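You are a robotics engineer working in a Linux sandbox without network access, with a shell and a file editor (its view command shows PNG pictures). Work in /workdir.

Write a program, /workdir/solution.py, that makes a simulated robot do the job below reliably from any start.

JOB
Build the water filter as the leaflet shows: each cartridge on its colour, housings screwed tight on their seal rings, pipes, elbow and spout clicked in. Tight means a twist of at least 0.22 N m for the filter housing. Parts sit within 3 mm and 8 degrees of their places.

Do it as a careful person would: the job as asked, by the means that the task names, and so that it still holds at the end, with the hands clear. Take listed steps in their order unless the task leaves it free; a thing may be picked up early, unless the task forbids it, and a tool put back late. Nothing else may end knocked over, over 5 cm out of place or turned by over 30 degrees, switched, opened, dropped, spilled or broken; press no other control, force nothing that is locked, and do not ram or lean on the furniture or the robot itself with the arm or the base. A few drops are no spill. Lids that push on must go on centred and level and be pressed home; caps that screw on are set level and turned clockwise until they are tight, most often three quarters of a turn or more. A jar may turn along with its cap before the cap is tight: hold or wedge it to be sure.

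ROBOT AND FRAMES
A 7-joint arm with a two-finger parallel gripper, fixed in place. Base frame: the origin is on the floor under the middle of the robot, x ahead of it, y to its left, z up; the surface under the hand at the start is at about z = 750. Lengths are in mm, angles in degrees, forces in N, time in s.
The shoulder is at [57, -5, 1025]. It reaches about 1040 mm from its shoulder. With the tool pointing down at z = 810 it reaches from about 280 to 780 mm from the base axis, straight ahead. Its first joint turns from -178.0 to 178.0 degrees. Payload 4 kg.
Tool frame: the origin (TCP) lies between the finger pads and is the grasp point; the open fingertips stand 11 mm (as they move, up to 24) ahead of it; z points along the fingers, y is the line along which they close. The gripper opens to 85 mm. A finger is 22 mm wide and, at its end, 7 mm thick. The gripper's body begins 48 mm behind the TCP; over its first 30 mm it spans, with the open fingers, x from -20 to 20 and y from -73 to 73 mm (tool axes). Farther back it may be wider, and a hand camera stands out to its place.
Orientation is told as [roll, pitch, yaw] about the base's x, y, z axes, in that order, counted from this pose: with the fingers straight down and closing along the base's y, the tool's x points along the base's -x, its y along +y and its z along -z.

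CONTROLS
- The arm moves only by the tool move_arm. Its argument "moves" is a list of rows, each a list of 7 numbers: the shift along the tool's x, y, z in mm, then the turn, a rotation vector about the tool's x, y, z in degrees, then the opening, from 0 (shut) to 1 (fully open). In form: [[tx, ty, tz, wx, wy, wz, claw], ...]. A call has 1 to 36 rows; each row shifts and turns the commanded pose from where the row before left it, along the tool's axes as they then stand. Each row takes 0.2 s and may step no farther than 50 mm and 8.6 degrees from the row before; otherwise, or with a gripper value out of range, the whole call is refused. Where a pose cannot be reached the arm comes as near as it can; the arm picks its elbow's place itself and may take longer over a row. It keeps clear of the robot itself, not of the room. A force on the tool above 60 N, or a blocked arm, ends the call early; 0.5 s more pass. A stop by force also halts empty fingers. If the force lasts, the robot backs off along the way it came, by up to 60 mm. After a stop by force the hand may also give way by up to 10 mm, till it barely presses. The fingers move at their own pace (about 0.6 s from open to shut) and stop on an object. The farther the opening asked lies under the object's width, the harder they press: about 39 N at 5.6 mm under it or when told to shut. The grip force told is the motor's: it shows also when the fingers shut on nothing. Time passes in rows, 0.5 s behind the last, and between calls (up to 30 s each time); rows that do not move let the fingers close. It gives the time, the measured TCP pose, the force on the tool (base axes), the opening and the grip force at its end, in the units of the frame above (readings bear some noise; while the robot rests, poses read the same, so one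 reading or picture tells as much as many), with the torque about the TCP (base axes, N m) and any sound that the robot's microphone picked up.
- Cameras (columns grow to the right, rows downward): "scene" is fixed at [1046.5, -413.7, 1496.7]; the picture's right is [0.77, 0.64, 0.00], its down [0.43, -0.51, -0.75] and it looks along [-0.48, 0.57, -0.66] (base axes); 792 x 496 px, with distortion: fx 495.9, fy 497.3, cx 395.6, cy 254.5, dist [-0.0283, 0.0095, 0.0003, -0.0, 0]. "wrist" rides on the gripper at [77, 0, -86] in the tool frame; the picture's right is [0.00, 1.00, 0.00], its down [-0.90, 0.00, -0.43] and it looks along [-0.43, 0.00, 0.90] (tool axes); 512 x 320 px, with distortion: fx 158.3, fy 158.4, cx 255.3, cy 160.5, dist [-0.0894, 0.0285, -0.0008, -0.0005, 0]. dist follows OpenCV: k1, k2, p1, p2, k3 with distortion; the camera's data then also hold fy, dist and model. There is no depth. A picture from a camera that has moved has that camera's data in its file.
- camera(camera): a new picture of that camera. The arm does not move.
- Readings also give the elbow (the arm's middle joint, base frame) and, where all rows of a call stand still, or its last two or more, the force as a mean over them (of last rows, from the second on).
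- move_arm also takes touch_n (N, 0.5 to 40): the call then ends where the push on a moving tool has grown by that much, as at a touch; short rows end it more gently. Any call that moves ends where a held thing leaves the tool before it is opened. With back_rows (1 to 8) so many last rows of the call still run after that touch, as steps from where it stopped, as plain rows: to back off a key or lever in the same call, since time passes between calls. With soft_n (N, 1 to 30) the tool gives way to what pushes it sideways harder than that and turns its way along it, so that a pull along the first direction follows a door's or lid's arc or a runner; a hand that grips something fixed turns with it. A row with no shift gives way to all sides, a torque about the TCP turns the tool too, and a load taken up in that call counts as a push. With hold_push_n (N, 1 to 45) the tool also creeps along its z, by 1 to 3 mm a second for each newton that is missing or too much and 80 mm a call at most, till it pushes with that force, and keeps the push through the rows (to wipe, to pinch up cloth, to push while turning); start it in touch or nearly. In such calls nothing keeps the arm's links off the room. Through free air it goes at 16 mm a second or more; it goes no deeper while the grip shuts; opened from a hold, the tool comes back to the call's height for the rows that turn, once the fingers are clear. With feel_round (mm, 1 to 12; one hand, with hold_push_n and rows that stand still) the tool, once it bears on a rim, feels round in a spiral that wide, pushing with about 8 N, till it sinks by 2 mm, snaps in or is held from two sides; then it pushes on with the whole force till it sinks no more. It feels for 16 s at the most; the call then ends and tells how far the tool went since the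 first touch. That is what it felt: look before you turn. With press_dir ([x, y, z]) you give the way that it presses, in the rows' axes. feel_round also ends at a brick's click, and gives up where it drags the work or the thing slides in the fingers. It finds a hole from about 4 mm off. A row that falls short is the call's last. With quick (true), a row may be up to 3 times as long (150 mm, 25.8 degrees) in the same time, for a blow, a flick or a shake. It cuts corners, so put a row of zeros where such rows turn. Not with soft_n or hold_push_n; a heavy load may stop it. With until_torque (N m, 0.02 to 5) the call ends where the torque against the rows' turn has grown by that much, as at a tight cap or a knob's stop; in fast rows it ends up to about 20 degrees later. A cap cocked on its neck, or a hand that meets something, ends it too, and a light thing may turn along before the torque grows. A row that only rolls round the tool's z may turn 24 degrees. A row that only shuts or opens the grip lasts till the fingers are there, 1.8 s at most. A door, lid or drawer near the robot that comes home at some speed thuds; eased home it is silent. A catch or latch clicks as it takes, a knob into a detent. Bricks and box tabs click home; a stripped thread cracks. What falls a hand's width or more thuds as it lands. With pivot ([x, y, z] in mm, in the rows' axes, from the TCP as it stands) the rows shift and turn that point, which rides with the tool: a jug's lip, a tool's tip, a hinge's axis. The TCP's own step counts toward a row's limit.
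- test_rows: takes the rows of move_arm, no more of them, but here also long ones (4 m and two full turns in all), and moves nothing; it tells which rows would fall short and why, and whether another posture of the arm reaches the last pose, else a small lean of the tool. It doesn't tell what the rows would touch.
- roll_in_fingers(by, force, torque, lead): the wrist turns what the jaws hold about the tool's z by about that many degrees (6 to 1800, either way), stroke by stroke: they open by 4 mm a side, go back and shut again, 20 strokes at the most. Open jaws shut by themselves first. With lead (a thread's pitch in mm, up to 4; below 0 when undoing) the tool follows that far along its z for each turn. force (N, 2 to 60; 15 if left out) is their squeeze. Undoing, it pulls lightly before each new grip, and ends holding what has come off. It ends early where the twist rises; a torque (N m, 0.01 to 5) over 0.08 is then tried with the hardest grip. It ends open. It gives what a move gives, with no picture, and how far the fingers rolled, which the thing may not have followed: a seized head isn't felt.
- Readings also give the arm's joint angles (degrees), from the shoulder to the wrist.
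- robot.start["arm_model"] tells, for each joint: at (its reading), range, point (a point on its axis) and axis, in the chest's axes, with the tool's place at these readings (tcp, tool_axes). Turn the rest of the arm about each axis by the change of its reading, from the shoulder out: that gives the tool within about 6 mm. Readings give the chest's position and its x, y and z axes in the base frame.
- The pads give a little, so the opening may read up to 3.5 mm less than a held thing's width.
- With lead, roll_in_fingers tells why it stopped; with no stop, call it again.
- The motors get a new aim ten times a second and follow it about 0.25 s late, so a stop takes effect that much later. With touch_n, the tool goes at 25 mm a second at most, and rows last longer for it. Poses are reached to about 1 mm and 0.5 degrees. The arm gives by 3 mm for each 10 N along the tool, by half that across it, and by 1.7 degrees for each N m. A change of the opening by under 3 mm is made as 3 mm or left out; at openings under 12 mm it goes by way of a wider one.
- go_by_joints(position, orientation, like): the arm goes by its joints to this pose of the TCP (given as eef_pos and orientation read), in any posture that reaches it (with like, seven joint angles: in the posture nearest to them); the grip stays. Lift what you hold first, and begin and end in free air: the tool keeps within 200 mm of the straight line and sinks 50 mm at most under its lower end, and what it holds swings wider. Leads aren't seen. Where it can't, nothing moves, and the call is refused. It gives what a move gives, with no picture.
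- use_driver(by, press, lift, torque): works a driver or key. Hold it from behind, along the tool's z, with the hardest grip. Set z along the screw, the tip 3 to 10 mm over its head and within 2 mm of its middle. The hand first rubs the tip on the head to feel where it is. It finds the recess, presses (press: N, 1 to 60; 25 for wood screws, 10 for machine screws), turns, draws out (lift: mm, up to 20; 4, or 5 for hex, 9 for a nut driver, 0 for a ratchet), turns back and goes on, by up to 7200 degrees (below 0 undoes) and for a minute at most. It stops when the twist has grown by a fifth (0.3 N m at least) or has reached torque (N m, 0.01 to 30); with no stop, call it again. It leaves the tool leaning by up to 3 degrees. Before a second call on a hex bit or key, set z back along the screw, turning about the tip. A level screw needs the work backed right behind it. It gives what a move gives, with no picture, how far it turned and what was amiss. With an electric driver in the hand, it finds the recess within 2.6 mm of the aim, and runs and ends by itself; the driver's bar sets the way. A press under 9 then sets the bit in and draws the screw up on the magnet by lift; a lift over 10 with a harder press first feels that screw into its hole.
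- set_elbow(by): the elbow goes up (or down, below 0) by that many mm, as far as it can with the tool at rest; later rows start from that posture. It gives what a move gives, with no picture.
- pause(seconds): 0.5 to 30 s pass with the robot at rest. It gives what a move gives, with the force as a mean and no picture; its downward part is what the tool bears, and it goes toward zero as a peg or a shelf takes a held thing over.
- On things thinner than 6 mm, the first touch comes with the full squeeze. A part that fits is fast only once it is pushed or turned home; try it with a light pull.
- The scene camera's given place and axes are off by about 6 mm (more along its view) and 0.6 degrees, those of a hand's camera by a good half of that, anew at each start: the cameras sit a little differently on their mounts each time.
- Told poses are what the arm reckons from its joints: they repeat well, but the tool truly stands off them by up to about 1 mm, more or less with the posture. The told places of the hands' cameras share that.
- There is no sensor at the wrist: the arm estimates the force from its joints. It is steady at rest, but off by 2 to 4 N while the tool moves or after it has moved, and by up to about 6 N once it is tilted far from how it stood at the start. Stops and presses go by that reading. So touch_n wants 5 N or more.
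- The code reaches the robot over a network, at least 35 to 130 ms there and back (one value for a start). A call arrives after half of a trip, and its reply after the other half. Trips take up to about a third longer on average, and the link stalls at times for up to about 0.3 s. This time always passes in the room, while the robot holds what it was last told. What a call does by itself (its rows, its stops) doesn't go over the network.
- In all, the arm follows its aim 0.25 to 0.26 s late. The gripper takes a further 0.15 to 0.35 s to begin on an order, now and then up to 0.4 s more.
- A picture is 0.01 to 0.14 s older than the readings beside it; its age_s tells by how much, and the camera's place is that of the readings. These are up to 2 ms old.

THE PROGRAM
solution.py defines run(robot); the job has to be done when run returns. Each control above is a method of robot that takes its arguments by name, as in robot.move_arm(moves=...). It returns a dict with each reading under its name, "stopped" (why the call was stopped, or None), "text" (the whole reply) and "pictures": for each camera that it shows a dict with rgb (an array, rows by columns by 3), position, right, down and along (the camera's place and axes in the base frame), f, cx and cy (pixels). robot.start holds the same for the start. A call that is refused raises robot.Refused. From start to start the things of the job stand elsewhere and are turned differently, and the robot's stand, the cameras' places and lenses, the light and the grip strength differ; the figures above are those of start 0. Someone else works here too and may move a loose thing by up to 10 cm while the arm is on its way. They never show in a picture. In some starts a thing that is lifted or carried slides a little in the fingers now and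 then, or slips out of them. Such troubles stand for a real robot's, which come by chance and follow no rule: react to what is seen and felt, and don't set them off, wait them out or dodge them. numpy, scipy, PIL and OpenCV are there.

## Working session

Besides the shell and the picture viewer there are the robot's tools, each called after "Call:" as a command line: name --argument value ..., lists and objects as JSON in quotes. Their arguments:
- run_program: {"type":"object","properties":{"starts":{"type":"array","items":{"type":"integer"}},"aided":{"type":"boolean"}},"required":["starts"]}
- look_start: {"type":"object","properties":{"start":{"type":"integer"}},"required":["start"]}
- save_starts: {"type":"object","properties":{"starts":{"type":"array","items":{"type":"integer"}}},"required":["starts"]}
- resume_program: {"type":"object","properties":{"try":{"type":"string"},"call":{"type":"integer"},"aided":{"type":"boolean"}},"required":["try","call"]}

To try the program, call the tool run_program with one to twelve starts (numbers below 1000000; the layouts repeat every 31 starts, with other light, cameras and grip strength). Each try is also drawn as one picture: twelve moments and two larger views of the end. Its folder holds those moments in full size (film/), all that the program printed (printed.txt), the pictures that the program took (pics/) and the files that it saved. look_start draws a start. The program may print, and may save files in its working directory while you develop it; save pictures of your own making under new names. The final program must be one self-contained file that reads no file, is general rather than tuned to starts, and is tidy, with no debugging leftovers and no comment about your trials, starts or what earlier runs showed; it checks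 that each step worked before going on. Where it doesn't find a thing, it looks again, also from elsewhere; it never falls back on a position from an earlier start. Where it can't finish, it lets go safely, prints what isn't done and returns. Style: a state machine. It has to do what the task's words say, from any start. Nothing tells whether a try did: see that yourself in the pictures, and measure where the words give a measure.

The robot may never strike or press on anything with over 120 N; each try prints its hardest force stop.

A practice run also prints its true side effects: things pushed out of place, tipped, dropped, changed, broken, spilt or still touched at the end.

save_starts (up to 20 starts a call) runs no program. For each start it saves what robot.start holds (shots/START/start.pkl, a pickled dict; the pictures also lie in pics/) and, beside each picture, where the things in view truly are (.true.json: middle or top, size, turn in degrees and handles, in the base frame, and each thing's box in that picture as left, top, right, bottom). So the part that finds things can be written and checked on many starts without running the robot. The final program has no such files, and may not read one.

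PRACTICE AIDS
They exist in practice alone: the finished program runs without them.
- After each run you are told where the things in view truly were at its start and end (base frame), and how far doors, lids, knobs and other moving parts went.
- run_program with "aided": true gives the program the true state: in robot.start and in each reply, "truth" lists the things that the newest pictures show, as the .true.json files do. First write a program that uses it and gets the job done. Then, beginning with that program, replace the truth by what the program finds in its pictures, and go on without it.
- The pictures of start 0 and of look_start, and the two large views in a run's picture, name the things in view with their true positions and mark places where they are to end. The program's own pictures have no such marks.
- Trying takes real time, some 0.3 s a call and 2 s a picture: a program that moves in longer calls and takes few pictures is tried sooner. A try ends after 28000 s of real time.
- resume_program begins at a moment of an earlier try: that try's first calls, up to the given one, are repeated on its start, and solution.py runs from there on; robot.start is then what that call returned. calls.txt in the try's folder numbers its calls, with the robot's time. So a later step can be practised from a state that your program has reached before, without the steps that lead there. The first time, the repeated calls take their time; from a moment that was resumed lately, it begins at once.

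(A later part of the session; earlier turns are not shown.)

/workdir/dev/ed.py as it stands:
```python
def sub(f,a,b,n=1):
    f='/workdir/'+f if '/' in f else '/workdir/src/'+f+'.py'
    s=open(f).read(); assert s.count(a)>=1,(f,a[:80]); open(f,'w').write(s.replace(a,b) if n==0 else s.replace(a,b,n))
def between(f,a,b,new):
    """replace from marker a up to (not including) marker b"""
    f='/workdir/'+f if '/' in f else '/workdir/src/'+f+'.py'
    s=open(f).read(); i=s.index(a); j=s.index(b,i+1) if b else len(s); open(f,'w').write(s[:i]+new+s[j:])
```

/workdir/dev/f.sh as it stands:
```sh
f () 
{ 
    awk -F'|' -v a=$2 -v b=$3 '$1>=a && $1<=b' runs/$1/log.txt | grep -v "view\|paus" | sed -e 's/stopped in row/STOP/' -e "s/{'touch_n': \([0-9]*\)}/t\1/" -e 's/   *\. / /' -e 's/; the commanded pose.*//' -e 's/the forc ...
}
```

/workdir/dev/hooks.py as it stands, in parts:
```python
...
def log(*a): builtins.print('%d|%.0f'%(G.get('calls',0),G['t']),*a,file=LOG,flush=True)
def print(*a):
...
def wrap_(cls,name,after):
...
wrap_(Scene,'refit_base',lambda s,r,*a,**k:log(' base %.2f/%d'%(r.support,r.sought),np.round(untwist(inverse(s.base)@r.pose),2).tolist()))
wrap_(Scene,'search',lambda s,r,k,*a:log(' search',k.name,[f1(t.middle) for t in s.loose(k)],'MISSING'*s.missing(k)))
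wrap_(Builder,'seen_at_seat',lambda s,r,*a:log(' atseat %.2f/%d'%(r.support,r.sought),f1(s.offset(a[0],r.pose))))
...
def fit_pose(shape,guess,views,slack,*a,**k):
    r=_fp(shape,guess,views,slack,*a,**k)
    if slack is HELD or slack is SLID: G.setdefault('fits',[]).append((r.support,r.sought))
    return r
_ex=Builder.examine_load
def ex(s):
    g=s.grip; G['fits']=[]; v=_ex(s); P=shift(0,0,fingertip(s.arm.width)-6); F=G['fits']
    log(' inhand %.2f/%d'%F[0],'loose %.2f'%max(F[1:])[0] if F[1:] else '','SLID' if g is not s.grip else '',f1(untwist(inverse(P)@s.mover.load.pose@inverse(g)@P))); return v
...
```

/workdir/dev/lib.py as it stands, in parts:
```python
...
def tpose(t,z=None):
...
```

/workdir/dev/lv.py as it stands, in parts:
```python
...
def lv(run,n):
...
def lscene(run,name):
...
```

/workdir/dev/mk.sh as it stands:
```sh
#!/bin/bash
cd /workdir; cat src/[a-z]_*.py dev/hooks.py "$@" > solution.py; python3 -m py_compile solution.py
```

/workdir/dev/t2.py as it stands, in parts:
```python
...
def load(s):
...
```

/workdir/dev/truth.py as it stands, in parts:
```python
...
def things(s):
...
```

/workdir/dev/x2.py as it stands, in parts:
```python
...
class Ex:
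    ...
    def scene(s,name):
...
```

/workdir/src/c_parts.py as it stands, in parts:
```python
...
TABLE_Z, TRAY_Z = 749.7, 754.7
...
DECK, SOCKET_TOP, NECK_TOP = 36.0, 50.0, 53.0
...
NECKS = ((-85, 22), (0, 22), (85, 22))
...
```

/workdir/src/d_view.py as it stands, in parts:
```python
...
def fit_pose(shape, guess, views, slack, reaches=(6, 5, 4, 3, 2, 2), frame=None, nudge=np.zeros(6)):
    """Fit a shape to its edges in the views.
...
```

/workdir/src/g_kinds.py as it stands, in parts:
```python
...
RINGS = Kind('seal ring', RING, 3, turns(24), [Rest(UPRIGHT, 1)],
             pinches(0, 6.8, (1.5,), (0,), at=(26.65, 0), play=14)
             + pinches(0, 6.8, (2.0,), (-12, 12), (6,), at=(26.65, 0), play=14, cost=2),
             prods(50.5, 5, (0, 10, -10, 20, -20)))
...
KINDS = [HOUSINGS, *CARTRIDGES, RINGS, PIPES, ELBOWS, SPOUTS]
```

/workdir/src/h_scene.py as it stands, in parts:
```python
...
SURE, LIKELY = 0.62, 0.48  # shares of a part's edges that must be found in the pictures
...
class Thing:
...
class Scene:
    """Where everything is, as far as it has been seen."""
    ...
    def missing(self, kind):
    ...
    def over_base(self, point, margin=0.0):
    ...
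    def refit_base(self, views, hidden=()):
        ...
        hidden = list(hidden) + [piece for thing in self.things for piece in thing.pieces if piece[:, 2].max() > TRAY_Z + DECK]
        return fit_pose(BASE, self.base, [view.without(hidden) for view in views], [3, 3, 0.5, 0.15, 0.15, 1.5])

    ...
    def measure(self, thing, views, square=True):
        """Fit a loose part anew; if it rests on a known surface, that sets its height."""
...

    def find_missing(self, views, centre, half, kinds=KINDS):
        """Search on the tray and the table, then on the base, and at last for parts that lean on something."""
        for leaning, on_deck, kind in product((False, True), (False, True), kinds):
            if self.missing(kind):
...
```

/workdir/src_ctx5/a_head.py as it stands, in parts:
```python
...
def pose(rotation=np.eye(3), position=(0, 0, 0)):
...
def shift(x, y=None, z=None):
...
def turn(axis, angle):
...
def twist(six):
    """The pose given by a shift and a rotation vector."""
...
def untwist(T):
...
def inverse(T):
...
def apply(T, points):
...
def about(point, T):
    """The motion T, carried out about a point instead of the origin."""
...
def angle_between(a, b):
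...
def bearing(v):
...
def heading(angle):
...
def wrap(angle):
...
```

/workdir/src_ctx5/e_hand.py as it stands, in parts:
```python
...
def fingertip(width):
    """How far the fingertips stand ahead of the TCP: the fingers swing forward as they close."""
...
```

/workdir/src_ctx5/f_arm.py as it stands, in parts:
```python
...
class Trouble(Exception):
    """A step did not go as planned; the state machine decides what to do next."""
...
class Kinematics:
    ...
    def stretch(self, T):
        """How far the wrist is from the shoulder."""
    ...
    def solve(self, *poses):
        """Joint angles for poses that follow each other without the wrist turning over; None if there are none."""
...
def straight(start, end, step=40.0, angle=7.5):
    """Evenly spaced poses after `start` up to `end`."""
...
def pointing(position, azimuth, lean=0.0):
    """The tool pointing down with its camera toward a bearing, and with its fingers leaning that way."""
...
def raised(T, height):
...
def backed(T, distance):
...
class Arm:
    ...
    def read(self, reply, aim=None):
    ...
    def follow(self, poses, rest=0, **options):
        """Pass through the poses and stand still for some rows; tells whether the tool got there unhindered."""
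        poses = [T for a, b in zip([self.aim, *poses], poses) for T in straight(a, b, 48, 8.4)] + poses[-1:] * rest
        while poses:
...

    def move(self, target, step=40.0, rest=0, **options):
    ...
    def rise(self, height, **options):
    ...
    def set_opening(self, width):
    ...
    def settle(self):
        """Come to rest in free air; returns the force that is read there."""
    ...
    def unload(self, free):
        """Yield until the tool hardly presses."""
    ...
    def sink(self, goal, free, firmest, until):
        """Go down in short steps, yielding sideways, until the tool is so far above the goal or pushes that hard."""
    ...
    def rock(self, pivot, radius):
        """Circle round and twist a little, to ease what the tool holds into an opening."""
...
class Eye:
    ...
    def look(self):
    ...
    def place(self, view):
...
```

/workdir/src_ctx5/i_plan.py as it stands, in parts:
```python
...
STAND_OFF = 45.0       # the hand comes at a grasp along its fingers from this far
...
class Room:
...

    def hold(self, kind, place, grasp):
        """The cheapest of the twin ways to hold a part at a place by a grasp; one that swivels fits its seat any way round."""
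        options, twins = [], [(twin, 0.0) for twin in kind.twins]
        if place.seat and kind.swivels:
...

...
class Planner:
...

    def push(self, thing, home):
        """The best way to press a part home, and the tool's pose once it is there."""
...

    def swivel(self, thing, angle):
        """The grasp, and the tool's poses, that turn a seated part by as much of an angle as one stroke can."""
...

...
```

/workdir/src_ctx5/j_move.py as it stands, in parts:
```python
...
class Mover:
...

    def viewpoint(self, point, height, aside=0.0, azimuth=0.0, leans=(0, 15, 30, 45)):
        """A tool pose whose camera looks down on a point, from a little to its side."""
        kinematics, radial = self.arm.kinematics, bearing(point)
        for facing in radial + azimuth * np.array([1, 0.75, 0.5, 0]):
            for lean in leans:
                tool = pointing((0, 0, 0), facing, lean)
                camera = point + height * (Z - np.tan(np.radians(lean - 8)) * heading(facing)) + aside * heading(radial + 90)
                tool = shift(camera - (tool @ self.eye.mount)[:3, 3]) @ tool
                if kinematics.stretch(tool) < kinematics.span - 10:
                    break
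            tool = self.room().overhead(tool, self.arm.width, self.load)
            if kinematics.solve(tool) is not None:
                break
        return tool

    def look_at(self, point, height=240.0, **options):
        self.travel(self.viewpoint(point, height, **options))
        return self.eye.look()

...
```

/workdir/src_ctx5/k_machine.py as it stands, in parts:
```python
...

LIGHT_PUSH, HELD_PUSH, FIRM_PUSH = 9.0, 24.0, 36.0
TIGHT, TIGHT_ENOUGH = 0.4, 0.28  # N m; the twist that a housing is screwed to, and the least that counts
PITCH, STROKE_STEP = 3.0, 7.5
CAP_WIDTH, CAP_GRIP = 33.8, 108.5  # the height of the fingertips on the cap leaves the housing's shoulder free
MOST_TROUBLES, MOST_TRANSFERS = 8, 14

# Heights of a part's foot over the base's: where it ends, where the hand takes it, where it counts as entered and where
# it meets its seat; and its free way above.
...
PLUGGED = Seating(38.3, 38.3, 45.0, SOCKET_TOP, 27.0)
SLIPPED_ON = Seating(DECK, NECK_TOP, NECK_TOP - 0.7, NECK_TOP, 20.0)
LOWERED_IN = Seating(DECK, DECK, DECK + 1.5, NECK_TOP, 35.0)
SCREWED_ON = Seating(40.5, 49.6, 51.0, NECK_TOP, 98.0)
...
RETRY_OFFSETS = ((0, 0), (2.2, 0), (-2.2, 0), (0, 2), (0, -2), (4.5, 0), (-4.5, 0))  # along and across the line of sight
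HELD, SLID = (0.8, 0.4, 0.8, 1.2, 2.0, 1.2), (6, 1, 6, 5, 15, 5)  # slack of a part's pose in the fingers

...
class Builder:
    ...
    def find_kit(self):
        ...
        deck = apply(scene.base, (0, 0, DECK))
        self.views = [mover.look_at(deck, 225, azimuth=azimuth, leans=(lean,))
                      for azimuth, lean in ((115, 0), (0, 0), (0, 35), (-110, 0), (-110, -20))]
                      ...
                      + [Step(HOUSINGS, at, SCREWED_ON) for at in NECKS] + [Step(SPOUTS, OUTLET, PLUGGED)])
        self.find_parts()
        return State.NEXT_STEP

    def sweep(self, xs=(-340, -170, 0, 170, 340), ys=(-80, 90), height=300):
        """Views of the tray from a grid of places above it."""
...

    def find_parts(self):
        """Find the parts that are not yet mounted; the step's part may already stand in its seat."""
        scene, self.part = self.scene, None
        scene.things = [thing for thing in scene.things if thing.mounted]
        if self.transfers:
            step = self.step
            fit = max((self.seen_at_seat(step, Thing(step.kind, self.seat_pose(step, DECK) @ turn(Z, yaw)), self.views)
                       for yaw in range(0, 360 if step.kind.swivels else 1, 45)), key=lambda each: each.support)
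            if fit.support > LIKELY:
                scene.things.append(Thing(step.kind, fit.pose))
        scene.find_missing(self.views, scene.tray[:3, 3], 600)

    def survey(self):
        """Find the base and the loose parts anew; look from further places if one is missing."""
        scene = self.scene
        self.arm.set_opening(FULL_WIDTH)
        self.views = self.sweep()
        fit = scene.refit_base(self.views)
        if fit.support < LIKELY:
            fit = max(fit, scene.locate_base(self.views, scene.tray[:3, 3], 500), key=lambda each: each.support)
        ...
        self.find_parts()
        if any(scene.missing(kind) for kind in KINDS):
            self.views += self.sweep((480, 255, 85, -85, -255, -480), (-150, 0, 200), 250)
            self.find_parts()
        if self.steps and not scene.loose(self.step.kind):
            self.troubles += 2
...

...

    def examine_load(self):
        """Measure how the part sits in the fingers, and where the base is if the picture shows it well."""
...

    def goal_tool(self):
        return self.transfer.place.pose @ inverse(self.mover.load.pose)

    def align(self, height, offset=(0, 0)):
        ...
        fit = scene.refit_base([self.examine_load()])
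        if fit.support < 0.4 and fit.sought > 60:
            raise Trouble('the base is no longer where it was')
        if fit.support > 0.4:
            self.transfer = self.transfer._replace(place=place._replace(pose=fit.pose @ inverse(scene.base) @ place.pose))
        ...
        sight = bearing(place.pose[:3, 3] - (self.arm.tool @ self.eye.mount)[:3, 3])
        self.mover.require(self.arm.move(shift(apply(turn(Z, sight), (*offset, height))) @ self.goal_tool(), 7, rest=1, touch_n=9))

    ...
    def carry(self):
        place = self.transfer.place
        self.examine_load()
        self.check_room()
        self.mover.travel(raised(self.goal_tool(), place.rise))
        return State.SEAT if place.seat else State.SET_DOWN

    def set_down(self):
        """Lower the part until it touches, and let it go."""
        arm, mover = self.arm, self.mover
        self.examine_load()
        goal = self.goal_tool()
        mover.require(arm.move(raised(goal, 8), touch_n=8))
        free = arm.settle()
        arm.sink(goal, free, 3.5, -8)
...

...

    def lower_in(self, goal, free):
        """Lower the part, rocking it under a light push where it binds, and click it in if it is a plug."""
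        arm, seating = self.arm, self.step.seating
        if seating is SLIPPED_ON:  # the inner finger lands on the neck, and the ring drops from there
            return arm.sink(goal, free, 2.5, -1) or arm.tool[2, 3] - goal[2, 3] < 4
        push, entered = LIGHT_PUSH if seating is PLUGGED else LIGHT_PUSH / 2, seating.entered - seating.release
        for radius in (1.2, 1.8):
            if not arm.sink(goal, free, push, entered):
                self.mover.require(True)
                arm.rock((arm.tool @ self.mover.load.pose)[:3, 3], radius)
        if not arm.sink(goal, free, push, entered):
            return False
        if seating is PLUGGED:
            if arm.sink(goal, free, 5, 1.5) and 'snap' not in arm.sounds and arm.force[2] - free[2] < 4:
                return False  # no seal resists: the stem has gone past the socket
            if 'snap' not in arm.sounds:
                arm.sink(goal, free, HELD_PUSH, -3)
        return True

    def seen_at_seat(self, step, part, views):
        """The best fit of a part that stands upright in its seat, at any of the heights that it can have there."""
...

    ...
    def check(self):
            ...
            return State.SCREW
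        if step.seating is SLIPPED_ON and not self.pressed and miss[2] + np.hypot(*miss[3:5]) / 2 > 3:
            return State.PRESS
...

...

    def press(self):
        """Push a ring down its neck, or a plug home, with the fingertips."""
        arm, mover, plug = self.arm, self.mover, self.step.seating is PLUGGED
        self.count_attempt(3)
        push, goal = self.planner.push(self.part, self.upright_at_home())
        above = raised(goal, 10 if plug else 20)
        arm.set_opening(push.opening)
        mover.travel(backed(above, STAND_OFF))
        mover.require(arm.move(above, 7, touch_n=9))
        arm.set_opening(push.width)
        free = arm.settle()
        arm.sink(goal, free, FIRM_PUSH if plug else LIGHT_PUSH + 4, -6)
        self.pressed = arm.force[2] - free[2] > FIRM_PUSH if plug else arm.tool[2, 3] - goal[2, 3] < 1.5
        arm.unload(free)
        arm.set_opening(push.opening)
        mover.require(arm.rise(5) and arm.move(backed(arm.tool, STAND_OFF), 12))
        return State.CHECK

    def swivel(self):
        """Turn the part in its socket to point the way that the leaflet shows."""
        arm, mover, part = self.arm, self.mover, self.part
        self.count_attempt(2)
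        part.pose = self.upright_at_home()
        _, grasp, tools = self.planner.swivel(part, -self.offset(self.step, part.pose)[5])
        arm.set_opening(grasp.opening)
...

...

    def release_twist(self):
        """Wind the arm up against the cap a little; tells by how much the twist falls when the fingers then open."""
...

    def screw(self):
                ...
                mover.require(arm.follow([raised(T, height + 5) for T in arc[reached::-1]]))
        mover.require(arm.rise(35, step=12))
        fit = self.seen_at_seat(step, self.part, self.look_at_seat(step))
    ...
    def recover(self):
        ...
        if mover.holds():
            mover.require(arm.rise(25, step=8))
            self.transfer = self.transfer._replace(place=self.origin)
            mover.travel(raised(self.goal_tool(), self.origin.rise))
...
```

```bash
cd /workdir; cat > dev/t.py <<'E'
exec(open('/workdir/dev/ed.py').read())
K='k_machine'
between(K,"LIGHT_PUSH, HELD_PUSH","# Heights of a part","""LIGHT_PUSH, HELD_PUSH, FIRM_PUSH = 9.0, 24.0, 36.0
TIGHT, TIGHT_ENOUGH = 0.4, 0.3  # N m; the twist that a housing is screwed to, and the least that counts
PITCH, STROKE_STEP = 3.0, 7.5
CAP_WIDTH, CAP_GRIP = 33.8, 114.0  # the height of the fingertips on the cap leaves the housing's dome free
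MOST_TROUBLES, MOST_TRANSFERS = 8, 14

""")
sub(K,"SLIPPED_ON = Seating(DECK, NECK_TOP, NECK_TOP - 0.7, NECK_TOP, 20.0)","SLIPPED_ON = Seating(DECK, NECK_TOP - 1.5, NECK_TOP + 3, NECK_TOP + 1, 20.0)")
sub(K,"LOWERED_IN = Seating(DECK, DECK, DECK + 1.5, NECK_TOP, 35.0)","LOWERED_IN = Seating(DECK, DECK, DECK + 7, NECK_TOP, 35.0)")
sub(K,"""        self.find_parts()
        return State.NEXT_STEP

    def sweep""","""        self.find_parts()
        return State.NEXT_STEP

    def sweep""")
between(K,"    def find_parts(self):","    def survey(self):","""    def find_parts(self):
        \"\"\"Find the parts that are not yet mounted, from further places if need be; one may already stand in its seat.\"\"\"
        scene, self.part = self.scene, None
        known = [thing for thing in scene.things if not thing.mounted and not scene.over_base(thing.middle)]
        fits = [scene.measure(thing, self.views) for thing in known]
        scene.things = ([thing for thing in scene.things if thing.mounted]
                        + [Thing(thing.kind, fit.pose) for thing, fit in zip(known, fits) if fit.proof > LIKELY])
        if self.transfers and scene.missing(self.step.kind):
            step = self.step
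            fit = max((self.seen_at_seat(step, Thing(step.kind, self.seat_pose(step, DECK) @ turn(Z, yaw)), self.views)
                       for yaw in range(0, 360 if step.kind.swivels else 1, 45)), key=lambda each: each.support)
            if fit.support > LIKELY:
                scene.things.append(Thing(step.kind, fit.pose))
        scene.find_missing(self.views, scene.tray[:3, 3], 600, leanings=(False,))
        if any(scene.missing(kind) for kind in KINDS):
            self.views += self.sweep((480, 255, 85, -85, -255, -480), (-150, 0, 200), 250)
            scene.find_missing(self.views, scene.tray[:3, 3], 600)

""")
sub(K,"""        if any(scene.missing(kind) for kind in KINDS):
            self.views += self.sweep((480, 255, 85, -85, -255, -480), (-150, 0, 200), 250)
            self.find_parts()
""","")
sub('h_scene',"def find_missing(self, views, centre, half, kinds=KINDS):","def find_missing(self, views, centre, half, kinds=KINDS, leanings=(False, True)):")
sub('h_scene',"product((False, True), (False, True), kinds)","product(leanings, (False, True), kinds)")
sub('h_scene',"[3, 3, 0.5, 0.15, 0.15, 1.5])","[1.5, 1.5, 0.5, 0.15, 0.15, 0.6])")
between(K,"    def examine_load(self):","    def goal_tool(self):","""    def examine_load(self, certainty=0.8):
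        \"\"\"Measure how the part sits in the fingers; a change is believed if the picture supports it that well.\"\"\"
        mover, view = self.mover, self.eye.look()
        mover.require(True)
        shape, guess = mover.load.shape, view.tool @ self.grip
        pads = view.tool @ shift(0, 0, fingertip(self.arm.width) - 6)
        fit = fit_pose(shape, guess, [view], HELD, (4, 3, 2, 2), pads)
        believed = fit.support > certainty and np.linalg.norm(fit.pose[:3, 3] - guess[:3, 3]) < 3.5 / certainty ** 2
        if fit.support < 0.8 or not believed:
            fallen = [fit_pose(shape, raised(guess, -drop), [view], FALLEN, (4, 3, 2, 2)) for drop in (6, 12, 18, 26)]
            turned = [fit_pose(shape, guess, [view], SLID, frame=pads, nudge=np.array([x, 0, z, 0, tilt, 0])) for x, z, tilt in SLIDES]
            slid = max(fallen + turned, key=lambda each: each.support)
            if slid.support > max(fit.support + 0.15, certainty):
                fit, self.grip, believed = slid, inverse(view.tool) @ slid.pose, True
        if believed:
            mover.load = mover.load._replace(pose=inverse(view.tool) @ fit.pose)
        mover.carried.pose = view.tool @ mover.load.pose
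        return view

""")
sub(K,"HELD, SLID = (0.8, 0.4, 0.8, 1.2, 2.0, 1.2), (6, 1, 6, 5, 15, 5)  # slack of a part's pose in the fingers",
"""
# The slack of a part's pose in the fingers, and the slides (along x, along z, about y) from which it is sought.
HELD, FALLEN, SLID = (0.8, 0.4, 0.8, 1.2, 2.0, 1.2), (0.4, 0.4, 4, 0.3, 0.3, 0.3), (6, 1, 6, 5, 15, 5)
SLIDES = ((0, 0, 0), (5, 0, 0), (-5, 0, 0), (0, 5, 0), (0, 10, 0), (0, 0, 12), (0, 0, -12), (0, 0, 25), (0, 0, -25))""")
sub(K,"""        place = self.transfer.place
        self.examine_load()
        self.check_room()""","""        place = self.transfer.place
        self.examine_load(0.55)
        self.grip = self.mover.load.pose
        self.check_room()""")
sub(K,"""        arm, mover = self.arm, self.mover
        self.examine_load()
        goal = self.goal_tool()""","""        arm, mover = self.arm, self.mover
        self.examine_load(0.65)
        goal = self.goal_tool()""")
sub(K,"""        if fit.support < 0.4 and fit.sought > 60:
            raise Trouble('the base is no longer where it was')
        if fit.support > 0.4:""","""        if fit.support < 0.22 and fit.sought > 25:
            raise Trouble('the base is no longer where it was')
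        if fit.support > LIKELY:""")
sub(K,"""        self.mover.require(self.arm.move(shift(apply(turn(Z, sight), (*offset, height))) @ self.goal_tool(), 7, rest=1, touch_n=9))""",
"""        goal = self.goal_tool()
        spare = 0.5 * heading(bearing(place.pose[:3, 3] - goal[:3, 3])) * (self.step.kind is RINGS)  # a held ring sags inward
        self.mover.require(self.arm.move(shift(apply(turn(Z, sight), (*offset, height)) + spare) @ goal, 7, rest=1, touch_n=9))""")
between(K,"    def lower_in(self, goal, free):","    def seen_at_seat","""    def lower_in(self, goal, free):
        \"\"\"Lower the part, rocking it under a light push where it binds, until it rests in its seat or clicks in.\"\"\"
        arm, seating = self.arm, self.step.seating
        push, entered = LIGHT_PUSH if seating is PLUGGED else LIGHT_PUSH / 2, seating.entered - seating.release
        for radius in (1.2, 1.8):
            if not arm.sink(goal, free, push, entered):
                self.mover.require(True)
                arm.rock((arm.tool @ self.mover.load.pose)[:3, 3], radius)
        if not arm.sink(goal, free, push, entered):
            return False
        if arm.sink(goal, free, 4.5, 1.5 if seating is PLUGGED else -5) and 'snap' not in arm.sounds and arm.force[2] - free[2] < 4:
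            return False  # nothing resists: the part has gone past its seat
        if seating is PLUGGED and 'snap' not in arm.sounds:
            arm.sink(goal, free, HELD_PUSH, -3)
        return True

""")
sub(K,"if step.seating is SLIPPED_ON and not self.pressed and miss[2] + np.hypot(*miss[3:5]) / 2 > 3:","if step.seating is SLIPPED_ON and (miss[2] > 4.5 or np.hypot(*miss[3:5]) > 10):")
between(K,"    def press(self):","    def swivel(self):","""    def press(self):
        \"\"\"Push a plug home with the fingertips, or a ring down its neck on the side where it hangs.\"\"\"
        arm, mover, plug = self.arm, self.mover, self.step.seating is PLUGGED
        self.count_attempt(3 if plug else 2)
        home, twins = self.upright_at_home(), self.part.kind.twins
        if not plug:
            high_side = bearing(-self.part.pose[:3, 2]) - bearing(home[:3, 0])
            twins = [turn(Z, high_side + more) for more in (0, 12, -12)]
        push, goal = self.planner.push(self.part, home, twins)
        above = raised(goal, 10 if plug else 20)
        arm.set_opening(push.opening)
        mover.travel(backed(above, STAND_OFF))
        mover.require(arm.move(above, 12, touch_n=9))
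        arm.set_opening(push.width)
        free = arm.settle()
        arm.move(goal, 4, touch_n=7)
        arm.sink(goal, free, FIRM_PUSH if plug else LIGHT_PUSH, -6)
        self.pressed = arm.force[2] - free[2] > FIRM_PUSH
        arm.unload(free)
        arm.set_opening(push.opening)
        mover.require(arm.rise(5) and arm.move(backed(arm.tool, STAND_OFF), 15))
        return State.CHECK

""")
between('i_plan',"    def push(self, thing, home):","    def swivel(self, thing, angle):","""    def push(self, thing, home, twins):
        \"\"\"The best way to press a part home, and the tool's pose once it is there.\"\"\"
        room = self.room(thing)
        options = [(room.hold(thing.kind, Place(home), push, twins), push) for push in thing.kind.pushes]
        hold, push = min(options, key=lambda option: option[0].cost)
        if hold.twin is None:
            raise Trouble(f'the {thing.kind.name} cannot be pressed')
        return push, home @ hold.twin @ push.pose

""")
sub('i_plan',"def hold(self, kind, place, grasp):","def hold(self, kind, place, grasp, twins=None):")
sub('i_plan',"[(twin, 0.0) for twin in kind.twins]","[(twin, 0.0) for twin in twins or kind.twins]")
between(K,"    def release_twist(self):","        mover.require(arm.rise(35","""    def tighten(self):
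        \"\"\"Wind the arm up against the cap in small steps with the hardest grip; tells whether the cap takes the twist.\"\"\"
        arm = self.arm
        free = arm.torque[2]
        arm.set_opening(0)
        for _ in range(12):
            if arm.torque[2] - free < TIGHT:
                arm.move(about(self.part.pose[:3, 3], turn(Z, -0.4)) @ arm.aim, rest=2)
        held = arm.torque[2]
        arm.set_opening(CAP_WIDTH + 12)
        return held - arm.torque[2] > TIGHT_ENOUGH

    def screw(self):
        \"\"\"Turn the housing clockwise, stroke by stroke and following its thread down, until it takes the twist.\"\"\"
        arm, mover, step = self.arm, self.mover, self.step
        self.count_attempt(3)
        arc, height, tight = self.stroke(), max(self.offset(step, self.part.pose)[2], 0.0), False
        quick = angle_between(arc[0][:3, 2], -Z) < 1
        pace = 3 if quick else 1
        arc, descent = arc[::pace], PITCH * STROKE_STEP * pace / 360
        arm.set_opening(CAP_WIDTH + 12)
        mover.travel(raised(arc[0], height + 20))
        arm.settle()
        mover.require(arm.move(raised(arc[0], height), 7, touch_n=9))
        for _ in range(3 + 200 // (pace * len(arc))):
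            arm.set_opening(CAP_WIDTH - 2.8)  # a grip that slips before the thread can suffer
            if arm.width < CAP_WIDTH - 1.8 or arm.width > CAP_WIDTH + 3.5:
                arm.set_opening(CAP_WIDTH + 12)
                raise Trouble('the fingers did not close on the cap')
            heights = np.maximum(height - descent * np.arange(len(arc)), 0)
            stopped = not arm.follow([raised(T, h) for T, h in zip(arc, heights)][1:], until_torque=TIGHT, quick=quick)
            arm.set_opening(CAP_WIDTH + 12)
            reached = int(np.argmin([np.linalg.norm(untwist(inverse(T) @ arm.tool)[3:]) for T in arc]))
            height = heights[reached]
            tight = (stopped or height == 0) and self.tighten()
            if tight:
                break
            mover.require(arm.follow([raised(T, height) for T in arc[reached::-1]], quick=quick))
""")
sub('f_arm',"""        poses = [T for a, b in zip([self.aim, *poses], poses) for T in straight(a, b, 48, 8.4)] + poses[-1:] * rest""",
"""        angle = 25.0 if options.get('quick') else 8.4
        poses = [T for a, b in zip([self.aim, *poses], poses) for T in straight(a, b, 48, angle)] + poses[-1:] * rest""")
sub(K,"""            mover.require(arm.rise(25, step=8))
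            self.transfer""","""            arm.rise(25, step=8)
            self.transfer""")
between('j_move',"    def viewpoint(","    def look_at(","""    def viewpoint(self, point, height, aside=0.0, azimuth=0.0, lean=0.0):
        \"\"\"A tool pose whose camera looks down on a point, from a little to its side; as near to that as the arm can.\"\"\"
        kinematics, radial, room = self.arm.kinematics, bearing(point), self.room()
        for far, share, more in product((False, True), (1, 0.75, 0.5, 0), (0, 15, 30, 45, -15, -30)):
            facing = radial + share * azimuth
            tool = pointing((0, 0, 0), facing, lean + (45 - more if far else more))
            slant = np.tan(np.radians(lean + (45 - more if far else more) - 8))
            camera = point + height * (Z - slant * heading(facing)) + aside * heading(radial + 90)
            tool = shift(camera - (tool @ self.eye.mount)[:3, 3]) @ tool
            if abs(slant) < 1.5 and (far or kinematics.stretch(tool) < kinematics.span - 10):
                tool = room.overhead(tool, self.arm.width, self.load)
                if kinematics.solve(tool) is not None:
                    return tool
        return self.arm.tool

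""")
sub(K,"mover.look_at(deck, 225, azimuth=azimuth, leans=(lean,))","mover.look_at(deck, 225, azimuth=azimuth, lean=lean)")
E
python3 dev/t.py; grep -n "def viewpoint" -A16 src/j_move.py | head -5
```

```text
47:    def viewpoint(self, point, height, aside=0.0, azimuth=0.0, lean=0.0):
48-        """A tool pose whose camera looks down on a point, from a little to its side; as near to that as the arm can."""
49-        kinematics, radial, room = self.arm.kinematics, bearing(point), self.room()
50-        for far, share, more in product((False, True), (1, 0.75, 0.5, 0), (0, 15, 30, 45, -15, -30)):
51-            facing = radial + share * azimuth
```

```bash
cd /workdir; cat > dev/t.py <<'E'
exec(open('/workdir/dev/ed.py').read())
K='k_machine'
between('j_move',"    def viewpoint(","    def look_at(","""    def viewpoint(self, point, height, aside=0.0, azimuth=0.0, leans=(0, 15, 30, 45)):
        \"\"\"A tool pose whose camera looks down on a point, from a little to its side; as near to that as the arm can.\"\"\"
        kinematics, radial, room = self.arm.kinematics, bearing(point), self.room()
        for outward, share in product((0, 60, 120), (1, 0.75, 0.5, 0)):
            facing, tools = radial + share * azimuth, []
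            for lean in leans:
                tool = pointing((0, 0, 0), facing, lean)
                camera = point + height * (Z - np.tan(np.radians(lean - 8)) * heading(facing))
                camera += aside * heading(radial + 90) + outward * heading(radial)
                tools.append(shift(camera - (tool @ self.eye.mount)[:3, 3]) @ tool)
            for tool in sorted(tools, key=lambda T: max(kinematics.stretch(T), kinematics.span - 10)):
                tool = room.overhead(tool, self.arm.width, self.load)
                if kinematics.solve(tool) is not None:
                    return tool
        raise Trouble('the place cannot be looked at')

""")
sub(K,"""azimuth=azimuth, lean=lean)
                      for azimuth, lean in ((115, 0), (0, 0), (0, 35), (-110, 0), (-110, -20))]""","""azimuth=azimuth, leans=leans)
                      for azimuth, leans in ((115, [0]), (0, [0]), (0, [35, 25, 15]), (-110, [0]), (-110, [-20]))]""")
sub('dev/hooks.py',"if slack is HELD or slack is SLID:","if slack is HELD or slack is SLID or slack is FALLEN:")
sub('dev/hooks.py',"def ex(s):\n    g=s.grip; G['fits']=[]; v=_ex(s);","def ex(s,*a):\n    g=s.grip; G['fits']=[]; v=_ex(s,*a);")
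sub('dev/hooks.py',"lambda s,r,k,*a:log(' search'","lambda s,r,k,*a,**kw:log(' search'")
open('/workdir/dev/v2.py','w').write('''MOST_TROUBLES=3
def give_up(s):
    print('SKIP',s.step.kind.name if s.steps else '')
    return State.END
Builder.give_up=give_up
wrap_(Builder,'tighten',lambda s,r:log(' tight',r))
def hook(s):
    if G['t']>2300: return True
G['hook']=hook
''')
E
python3 dev/t.py; cat > dev/t.py <<'E'
exec(open('/workdir/dev/lv.py').read().split("if __name__")[0])
# all viewpoints for all layouts are solvable?
sc0,kin,_,d=lscene('015_start37','step0')
class A: kinematics=kin; width=85
class E_: mount=d['told_mount']
for s in range(31):
    th=things(s); b=[t for t in th if t['name']=='filter base'][0]; tr=[t for t in th if 'tray' in t['name']][0]
    sc=Scene(); sc.base=tpose(b,TRAY_Z); sc.tray=tpose(tr,TRAY_Z); m=Mover(A,E_,sc); deck=apply(sc.base,(0,0,DECK)); out=[]
    for az,le in ((115, [0]), (0, [0]), (0, [35, 25, 15]), (-110, [0]), (-110, [-20])):
        T=m.viewpoint(deck,225,azimuth=az,leans=le); out.append('%d/%d'%(wrap(bearing(T[:3,0])-bearing(deck)),angle_between(T[:3,2],-Z)))
    for xs,ys,h in (((-340, -170, 0, 170, 340),(-80, 90),300),((480, 255, 85, -85, -255, -480), (-150, 0, 200), 250)):
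        for x in xs:
            for y in ys: m.viewpoint(apply(sc.tray,(x,y,0)),h)
    r=[round(np.hypot(*apply(sc.base,(*n,0))[:2])) for n in NECKS]
    print(s,max(r),*out if out!=['115/0','0/0','0/35','-110/0','-110/20'] and 0 else [],end=' | ')
E
python3 dev/t.py
```

```text
0 755 | 1 754 | 2 631 | Traceback (most recent call last):
  File "/workdir/dev/t.py", line 7, in <module>
    th=things(s); b=[t for t in th if t['name']=='filter base'][0]; tr=[t for t in th if 'tray' in t['name']][0]
                                                                       ~~~~~~~~~~~~~~~~~~~~~~~~~~~~~~~~~~~~~~^^^
IndexError: list index out of range
```

```bash
cd /workdir; sed -i "s/tr=\[t for t in th if 'tray' in t\['name'\]\]\[0\]/tr=([t for t in th if 'tray' in t['name']]+[b])[0]/" dev/t.py; python3 dev/t.py; echo; dev/mk.sh dev/v2.py
```

```text
0 755 | 1 754 | 2 631 | 3 739 | 4 713 | 5 628 | 6 692 | 7 721 | 8 759 | 9 738 | 10 669 | 11 673 | 12 676 | 13 659 | 14 721 | 15 673 | 16 759 | 17 738 | 18 608 | 19 646 | 20 664 | 21 721 | 22 785 | 23 673 | 24 769 | 25 646 | 26 611 | 27 651 | 28 721 | 29 646 | 30 661 | 
```

Call:
run_program --starts '[39,32,57,36]'

```text
start 39: the program ran to its end; ended at 1286 s after 708 calls; force stops 0; side effects: none; picture: runs/016_start39/film.png
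truly, at the start (base frame, mm): filter base middle [639.0, 299.0, 781.0], turned -45.0 degrees; seal ring middle [467.0, 262.0, 766.0], turned -45.0 degrees; sediment cartridge middle [402.0, 310.0, 805.0], turned -78.0 degrees; seal ring middle [534.0, 194.0, 766.0], turned -45.0 degrees; carbon cartridge middle [408.0, 408.0, 805.0], turned 20.0 degrees; seal ring middle [601.0, 127.0, 766.0], turned -45.0 degrees; mineral cartridge middle [298.0, 424.0, 805.0], turned -3.0 degrees; filter housing middle [821.0, 134.0, 818.0], turned 43.0 degrees; filter housing middle [771.0, 1.0, 818.0], turned -74.0 degrees; filter housing middle [699.0, 41.0, 818.0], turned -45.0 degrees; link pipe middle [485.0, 518.0, 775.0], turned 160.0 degrees; link pipe middle [279.0, 330.0, 771.0], turned -145.0 degrees; inlet elbow middle [350.0, 489.0, 763.0], turned 130.0 degrees; filter spout middle [620.0, 51.0, 766.0], turned -135.0 degrees; filter kit tray middle [596.0, 257.0, 770.0], turned -45.0 degrees
truly, at the end (base frame, mm): filter base middle [639.0, 299.0, 781.0], turned -45.0 degrees; seal ring middle [467.0, 262.0, 766.0], turned -45.0 degrees; sediment cartridge middle [375.0, 322.0, 805.0], turned -71.0 degrees; seal ring middle [534.0, 195.0, 766.0], turned -45.0 degrees; carbon cartridge middle [408.0, 408.0, 805.0], turned 20.0 degrees; seal ring middle [601.0, 127.0, 766.0], turned -45.0 degrees; mineral cartridge middle [299.0, 424.0, 805.0], turned -3.0 degrees; filter housing middle [391.0, 506.0, 818.0], turned 99.0 degrees; filter housing middle [192.0, 479.0, 813.0], turned 4.0 degrees; filter housing middle [220.0, 592.0, 813.0], turned 22.0 degrees; link pipe middle [579.0, 300.0, 812.0], turned 135.0 degrees; link pipe middle [639.0, 239.0, 812.0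], turned 135.0 degrees; inlet elbow middle [509.0, 370.0, 812.0], turned -45.0 degrees; filter spout middle [620.0, 51.0, 766.0], turned -135.0 degrees; filter kit tray middle [596.0, 257.0, 770.0], turned -45.0 degrees
done 3 t=1285 real=1462 3:PLAN: the seal ring has been tried too often | 3:SKIP seal ring

start 32: the program ran to its end; ended at 1272 s after 788 calls; force stops 0; side effects: none; picture: runs/016_start32/film.png
truly, at the start (base frame, mm): filter base middle [658.0, 359.0, 781.0], turned 133.0 degrees; seal ring middle [423.0, 366.0, 766.0], turned -47.0 degrees; sediment cartridge middle [443.0, 665.0, 805.0], turned 174.0 degrees; seal ring middle [488.0, 297.0, 766.0], turned -47.0 degrees; carbon cartridge middle [360.0, 470.0, 805.0], turned 25.0 degrees; seal ring middle [553.0, 228.0, 766.0], turned -47.0 degrees; mineral cartridge middle [239.0, 522.0, 805.0], turned 74.0 degrees; filter housing middle [902.0, 332.0, 813.0], turned -168.0 degrees; filter housing middle [781.0, 154.0, 818.0], turned -27.0 degrees; filter housing middle [667.0, 122.0, 818.0], turned 179.0 degrees; link pipe middle [502.0, 521.0, 773.0], turned -40.0 degrees; link pipe middle [330.0, 663.0, 771.0], turned 3.0 degrees; inlet elbow middle [350.0, 400.0, 763.0], turned 125.0 degrees; filter spout middle [855.0, 238.0, 763.0], turned 5.0 degrees
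truly, at the end (base frame, mm): filter base middle [658.0, 359.0, 781.0], turned 133.0 degrees; seal ring middle [423.0, 366.0, 766.0], turned -47.0 degrees; sediment cartridge middle [443.0, 665.0, 805.0], turned 174.0 degrees; seal ring middle [488.0, 297.0, 766.0], turned -47.0 degrees; carbon cartridge middle [112.0, 633.0, 800.0], turned 52.0 degrees; seal ring middle [553.0, 228.0, 766.0], turned -47.0 degrees; mineral cartridge middle [255.0, 658.0, 800.0], turned 54.0 degrees; filter housing middle [902.0, 332.0, 813.0], turned -168.0 degrees; filter housing middle [781.0, 154.0, 818.0], turned -27.0 degrees; filter housing middle [667.0, 122.0, 818.0], turned 179.0 degrees; link pipe middle [718.0, 356.0, 811.0], turned -47.0 degrees; link pipe middle [660.0, 418.0, 811.0], turned -47.0 degrees; inlet elbow middle [786.0, 283.0, 811.0], turned 135.0 degrees; filter spout middle [855.0, 238.0, 763.0], turned 9.0 degrees; filter kit tray middle [552.0, 357.0, 770.0], turned -47.0 degrees
done 3 t=1272 real=1332 3:PLAN: the seal ring has been tried too often | 3:SKIP seal ring

start 57: the program ran to its end; ended at 1343 s after 816 calls; force stops 0; side effects: none; picture: runs/016_start57/film.png
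truly, at the start (base frame, mm): filter base middle [462.0, 334.0, 781.0], turned -45.0 degrees; seal ring middle [290.0, 297.0, 766.0], turned -45.0 degrees; sediment cartridge middle [193.0, 445.0, 805.0], turned 27.0 degrees; seal ring middle [357.0, 230.0, 766.0], turned -45.0 degrees; carbon cartridge middle [256.0, 465.0, 805.0], turned 140.0 degrees; seal ring middle [424.0, 163.0, 766.0], turned -45.0 degrees; mineral cartridge middle [211.0, 530.0, 805.0], turned 63.0 degrees; filter housing middle [660.0, 169.0, 818.0], turned 43.0 degrees; filter housing middle [581.0, 25.0, 818.0], turned -129.0 degrees; filter housing middle [535.0, 117.0, 818.0], turned -77.0 degrees; link pipe middle [320.0, 520.0, 773.0], turned 162.0 degrees; link pipe middle [115.0, 515.0, 765.0], turned 116.0 degrees; inlet elbow middle [132.0, 406.0, 763.0], turned -165.0 degrees; filter spout middle [754.0, 89.0, 769.0], turned 125.0 degrees; filter kit tray middle [419.0, 292.0, 770.0], turned -45.0 degrees
truly, at the end (base frame, mm): filter base middle [462.0, 335.0, 781.0], turned -45.0 degrees; seal ring middle [290.0, 297.0, 766.0], turned -45.0 degrees; sediment cartridge middle [28.0, 657.0, 800.0], turned 53.0 degrees; seal ring middle [357.0, 230.0, 766.0], turned -45.0 degrees; carbon cartridge middle [125.0, 545.0, 779.0], turned -118.0 degrees; seal ring middle [424.0, 163.0, 766.0], turned -45.0 degrees; mineral cartridge middle [654.0, -123.0, 800.0], turned -26.0 degrees; filter housing middle [171.0, 383.0, 818.0], turned 107.0 degrees; filter housing middle [556.0, 32.0, 818.0], turned -143.0 degrees; filter housing middle [29.0, 605.0, 778.0], turned 115.0 degrees; link pipe middle [402.0, 335.0, 812.0], turned 135.0 degrees; link pipe middle [462.0, 275.0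, 812.0], turned -45.0 degrees; inlet elbow middle [331.0, 406.0, 811.0], turned -46.0 degrees; filter spout middle [754.0, 89.0, 769.0], turned 125.0 degrees; filter kit tray middle [419.0, 292.0, 770.0], turned -45.0 degrees
done 3 t=1343 real=1463 3:CARRY: the carbon cartridge slipped out of the fingers | 3:CARRY: the housing slipped out of the fingers | 3:PLAN: the seal ring has been tried too often | 3:SKIP seal ring

start 36: the program ran to its end; ended at 1734 s after 1093 calls; force stops 0; side effects: none; picture: runs/016_start36/film.png
truly, at the start (base frame, mm): filter base middle [482.0, 334.0, 781.0], turned -45.0 degrees; seal ring middle [310.0, 297.0, 766.0], turned -45.0 degrees; sediment cartridge middle [260.0, 400.0, 805.0], turned -43.0 degrees; seal ring middle [377.0, 230.0, 766.0], turned -45.0 degrees; carbon cartridge middle [212.0, 554.0, 805.0], turned 153.0 degrees; seal ring middle [444.0, 163.0, 766.0], turned -45.0 degrees; mineral cartridge middle [169.0, 456.0, 805.0], turned -131.0 degrees; filter housing middle [712.0, 192.0, 818.0], turned 130.0 degrees; filter housing middle [587.0, 45.0, 818.0], turned 159.0 degrees; filter housing middle [509.0, 99.0, 818.0], turned 129.0 degrees; link pipe middle [362.0, 532.0, 775.0], turned -45.0 degrees; link pipe middle [186.0, 272.0, 758.0], turned 112.0 degrees; inlet elbow middle [304.0, 632.0, 765.0], turned -41.0 degrees; filter spout middle [740.0, 133.0, 828.0], turned -45.0 degrees; filter kit tray middle [439.0, 292.0, 770.0], turned -45.0 degrees; filter leaflet middle [606.0, 544.0, 883.0], turned -50.0 degrees
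truly, at the end (base frame, mm): filter base middle [482.0, 335.0, 781.0], turned -45.0 degrees; seal ring middle [310.0, 297.0, 766.0], turned -45.0 degrees; sediment cartridge middle [151.0, 424.0, 805.0], turned -53.0 degrees; seal ring middle [377.0, 230.0, 766.0], turned -45.0 degrees; carbon cartridge middle [671.0, -127.0, 800.0], turned 66.0 degrees; seal ring middle [444.0, 163.0, 766.0], turned -45.0 degrees; mineral cartridge middle [65.0, 622.0, 800.0], turned -113.0 degrees; filter housing middle [712.0, 192.0, 818.0], turned 130.0 degrees; filter housing middle [587.0, 45.0, 818.0], turned 159.0 degrees; filter housing middle [235.0, 536.0, 818.0], turned -168.0 degrees; link pipe middle [422.0, 335.0, 812.0], turned -45.0 degrees; link pipe middle [482.0, 275.0, 812.0], turned 135.0 degrees; inlet elbow middle [351.0, 406.0, 812.0], turned -44.0 degrees; filter spout middle [740.0, 133.0, 828.0], turned -45.0 degrees; filter kit tray middle [439.0, 292.0, 770.0], turned -45.0 degrees; filter leaflet middle [606.0, 544.0, 883.0], turned -50.0 degrees
done 3 t=1734 real=1869 1:SEAT: the pipe does not go into its seat | 2:CARRY: the elbow slipped out of the fingers | 2:CARRY: the elbow slipped out of the fingers | 3:PLAN: the seal ring has been tried too often | 3:SKIP seal ring
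```

```bash
cd /workdir; . dev/f.sh; for r in 016_start39 016_start32 016_start57 016_start36; do echo $r; awk '/^[0-9]+\|[0-9]+ (CARRY|SEAT|SET_DOWN) /{st=$2} /plan /{k=$3} /inhand/{ if ($0 ~ /SLID/) print "  ",st,k,$0} /PRINT/{print}' $r/log.txt runs/$r/log.txt 2>/dev/null | cut -c1-110; done; python3 dev/sum.py 016_start36 016_start32 016_start39| cut -c1-200 | grep -v "seal"
```

```text
016_start39
016_start32
016_start57
016_start36
016_start36 KIT148
 103|148 pipe: L12 P15 C9 S19 c4
 149|207 pipe: L8 P24 C13 down10 L10 P21 C12 S134 REC14 down11 SURVEY34
 340|498 pipe: L12 P29 C10 down11 L9 P21 C12 S26 c6
 421|634 elbow: L10 P18 C11 down13 L9 P22 C3 REC1 SURVEY37
 509|758 elbow: L13 P27 C4 REC1 SURVEY33
 562|836 elbow: L23 P20 C15 S19 c11 sw16 c7
016_start32 KIT68
 49|68 pipe: L32 P16 C10 S24 c5
 98|155 pipe: L9 P16 C12 S22 c6
 146|220 elbow: L8 P21 C14 down11 L10 P25 C13 S25 c9 sw15 c5 sw15 c5
016_start39 KIT70
 49|70 pipe: L32 P15 C9 S20 c4
 95|150 pipe: L10 P16 C11 S20 c4
 141|211 elbow: L9 P22 C12 down11 L8 P22 C13 S21 c7 sw17 c7
```

```bash
cd /workdir; cat > dev/ev.sh <<'E'
#!/bin/bash
# troubles and slides of runs
for r in "$@"; do echo $r; awk '/^[0-9]+\|[0-9]+ (CARRY|SEAT|SET_DOWN) /{st=$2} / plan /{k=$3} /inhand/{ if ($0 ~ /SLID/) print "  ",st,k,$0} /PRINT/{print}' /workdir/runs/$r/log.txt | cut -c1-110; done
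E
chmod +x dev/ev.sh; dev/ev.sh 016_start39 016_start32 016_start57 016_start36; . dev/f.sh; f 016_start36 478 486 120;  f 016_start36 525 531 120
```

```text
016_start39
708|1286 PRINT PLAN: the seal ring has been tried too often
708|1286 PRINT SKIP seal ring
016_start32
788|1272 PRINT PLAN: the seal ring has been tried too often
788|1272 PRINT SKIP seal ring
016_start57
315|517 PRINT CARRY: the carbon cartridge slipped out of the fingers
595|1001 PRINT CARRY: the housing slipped out of the fingers
816|1343 PRINT PLAN: the seal ring has been tried too often
816|1343 PRINT SKIP seal ring
016_start36
294|439 PRINT SEAT: the pipe does not go into its seat
476|720 PRINT CARRY: the elbow slipped out of the fingers
530|802 PRINT CARRY: the elbow slipped out of the fingers
1093|1734 PRINT PLAN: the seal ring has been tried too often
1093|1734 PRINT SKIP seal ring
478 move 1  p [27.7 623.4 906.2] F [-0.0 1.0 -0.0] Mz -0.32 w 85.2   
479 move 1  p [27.4 623.0 917.1] F [-0.6 1.3 0.1] Mz -0.45 w 85.2   
480 move 15  p [134.5 438.1 970.6] F [-0.9 0.1 0.5] Mz -0.13 w 85.2   
483 move 6  p [250.3 560.5 971.0] F [0.2 0.8 -1.4] Mz -0.03 w 85.2   
486 move 5  p [363.2 445.3 969.1] F [-1.1 0.5 0.6] Mz 0.03 w 85.2   
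525 move 2  p [40.0 615.7 777.8] F [-0.9 0.5 0.3] Mz 0.05 w 36.8   
526 move 3  p [39.1 616.4 798.0] F [-0.1 1.7 -0.1] Mz 0.06 w 36.8   
526 CARRY 2 elbow real 980
528  inhand 1.00/60   [-0.6 0.3 -0.5 0.2 -1.2 -0.2]
529 move 6  p [39.8 616.0 926.9] F [-1.0 1.4 -1.5] Mz 0.12 w 34.8   
530 move 3  p [40.6 616.6 926.6] F [-0.3 1.5 -0.7] Mz 0.09 w 0.0 STOP 1: the held thing left the tool
530 PRINT CARRY: the elbow slipped out of the fingers
530 RECOVER 2 elbow real 984
531 move 3  p [42.9 616.8 951.7] F [-0.4 1.9 0.4] Mz 0.03 w 0.0   
531 SURVEY 2 elbow real 984
```

```bash
cd /workdir; . dev/f.sh; f 016_start36 455 476 120 | grep -v "search\|base"; f 016_start36 515 525 120|grep -v move; f 016_start57 306 315 120; f 016_start57 586 595 120;  grep "view" runs/016_start36/log.txt | awk -F'|' '$1>=460 && $1<=476 || $1>=520 && $1<=530|| $1>=205 && $1<=294' | tr '\n' ' '
```

```text
455 move 4  p [73.4 612.2 830.8] F [-0.8 0.6 -1.5] Mz -0.08 w 31.5   
455 LOCATE 2 elbow real 877
456 move 1  p [73.5 612.4 830.6] F [-0.3 1.0 -0.7] Mz -0.11 w 84.8   
457 move 3  p [73.9 612.4 911.6] F [-0.1 1.2 0.1] Mz 0.04 w 84.8   
458 move 11  p [-16.9 588.0 921.0] F [-0.3 0.4 -0.6] Mz 0.05 w 84.8   
461 move 5  p [142.5 570.5 920.2] F [-1.2 1.9 -0.3] Mz 0.05 w 84.8   
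463  measure elbow 0.94/144 moved [1.5 0.5 0.0] at [66.3 622.8 757.6] up [0.0, 1.0, 0.0]
463 PLAN 2 elbow real 885
463  plan elbow seat yaw 0 cost 4.4 w36 gc1.4 lean 59>30 r 624>553
463 PICK 2 elbow real 888
464 move 1  p [142.8 570.5 920.2] F [-1.5 2.4 -0.1] Mz 0.06 w 46.8   
465 move 19  p [8.9 622.6 919.4] F [0.2 0.3 -0.2] Mz -0.35 w 46.8   
466 move 9 t15 p [9.1 621.2 794.9] F [-0.3 0.9 0.1] Mz -0.16 w 46.8   
468  measure elbow 0.92/240 moved [-0.7 -0.3 0.1] at [65.6 622.5 757.8] up [0.05, 1.0, 0.06]
468  near 0.93/97 [-0.4 -0.2 -0.2]
469 move 1  p [36.7 623.5 783.1] F [-0.4 0.7 -0.6] Mz -0.15 w 46.8   
470 move 3 t9 p [48.3 623.2 775.1] F [-0.1 0.8 0.1] Mz -0.26 w 46.8   
471 move 1  p [48.3 623.4 775.3] F [0.1 0.8 0.5] Mz -0.20 w 37.2   
472 move 2  p [48.3 623.3 775.2] F [0.4 0.8 0.7] Mz -0.21 w 37.2   
473 move 3  p [48.5 623.3 795.7] F [0.0 0.8 0.3] Mz -0.24 w 37.2   
473 CARRY 2 elbow real 904
475  inhand 0.84/88   [0.6 0.3 0.2 -0.8 0.5 -0.6]
476 move 6  p [48.5 623.1 892.2] F [0.4 1.0 0.9] Mz -0.41 w 0.0 STOP 5: the held thing left the tool
476 PRINT CARRY: the elbow slipped out of the fingers
476 RECOVER 2 elbow real 907
516 PLAN 2 elbow real 945
516  plan elbow park cost 9.4 w36 gc1.4 lean 0>0 r 617>624
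516 PICK 2 elbow real 964
521  near 0.92/97 [0.3 0.1 0.3]
306  measure carbon cartridge 0.87/179 moved [0.1 0.1 -0.1] at [256.7 466.1 804.6] up [-0.0, -0.0, 1.0]
306  near 0.85/89 [0.2 0.3 -0.4]
307 move 1  p [257.7 466.1 866.3] F [-0.2 -1.8 1.1] Mz 0.00 w 52.4   
308 move 4 t9 p [257.3 466.2 852.4] F [-0.7 -0.6 0.6] Mz 0.08 w 52.4   
309 move 1  p [256.8 465.9 852.0] F [-0.1 -0.1 -0.1] Mz 0.07 w 38.9   
310 move 2  p [256.8 465.9 852.0] F [-0.1 0.2 -0.3] Mz 0.08 w 38.9   
311 move 3  p [257.6 466.6 872.7] F [0.6 0.6 -1.4] Mz -0.05 w 38.9   
311 CARRY 3 seal ring real 638
313  inhand 0.82/92   [-0.1 0.9 0.5 -0.4 -1.0 0.0]
314 move 6  p [256.6 466.6 998.6] F [0.3 -1.1 -0.3] Mz -0.02 w 38.9   
315 move 3  p [185.3 482.5 997.7] F [1.8 0.3 0.4] Mz 0.04 w 27.5 STOP 3: the held thing left the tool
315 PRINT CARRY: the carbon cartridge slipped out of the fingers
315 RECOVER 3 seal ring real 643
587  measure housing 0.92/120 moved [-1.1 0.7 -0.1] at [2.8 526.1 813.1] up [-0.0, -0.0, 1.0]
587  near 1.00/71 [-0.0 -0.1 -0.3]
588 move 1  p [1.8 525.5 899.1] F [0.6 0.0 0.3] Mz -0.08 w 48.3   
589 move 3 t9 p [1.6 525.7 885.0] F [-0.7 -1.4 0.3] Mz 0.04 w 48.3   
590 move 1  p [1.6 525.7 885.2] F [-0.5 -1.5 0.5] Mz 0.08 w 34.3   
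591 move 2  p [1.6 525.7 885.2] F [-0.5 -1.6 0.5] Mz 0.08 w 34.3   
592 move 3  p [1.4 526.3 905.5] F [1.3 -0.5 -1.0] Mz -0.15 w 34.3   
592 CARRY 3 seal ring real 1153
594  inhand 0.89/71   [-0.6 0.8 0.2 -0.7 0.2 0.0]
595 move 6  p [1.1 525.8 982.4] F [0.3 -0.6 0.5] Mz -0.02 w 23.2 STOP 4: the held thing left the tool
595 PRINT CARRY: the housing slipped out of the fingers
595 RECOVER 3 seal ring real 1155
206|306   view 52 209|308   view 53 222|327   view 54 235|347   view 55 248|366   view 56 260|384   view 57 272|403   view 58 284|421   view 59 460|693   view 89 463|695   view 90 468|711   view 91 475|718   view 92 521|792   view 105 528|799   view 106 
```

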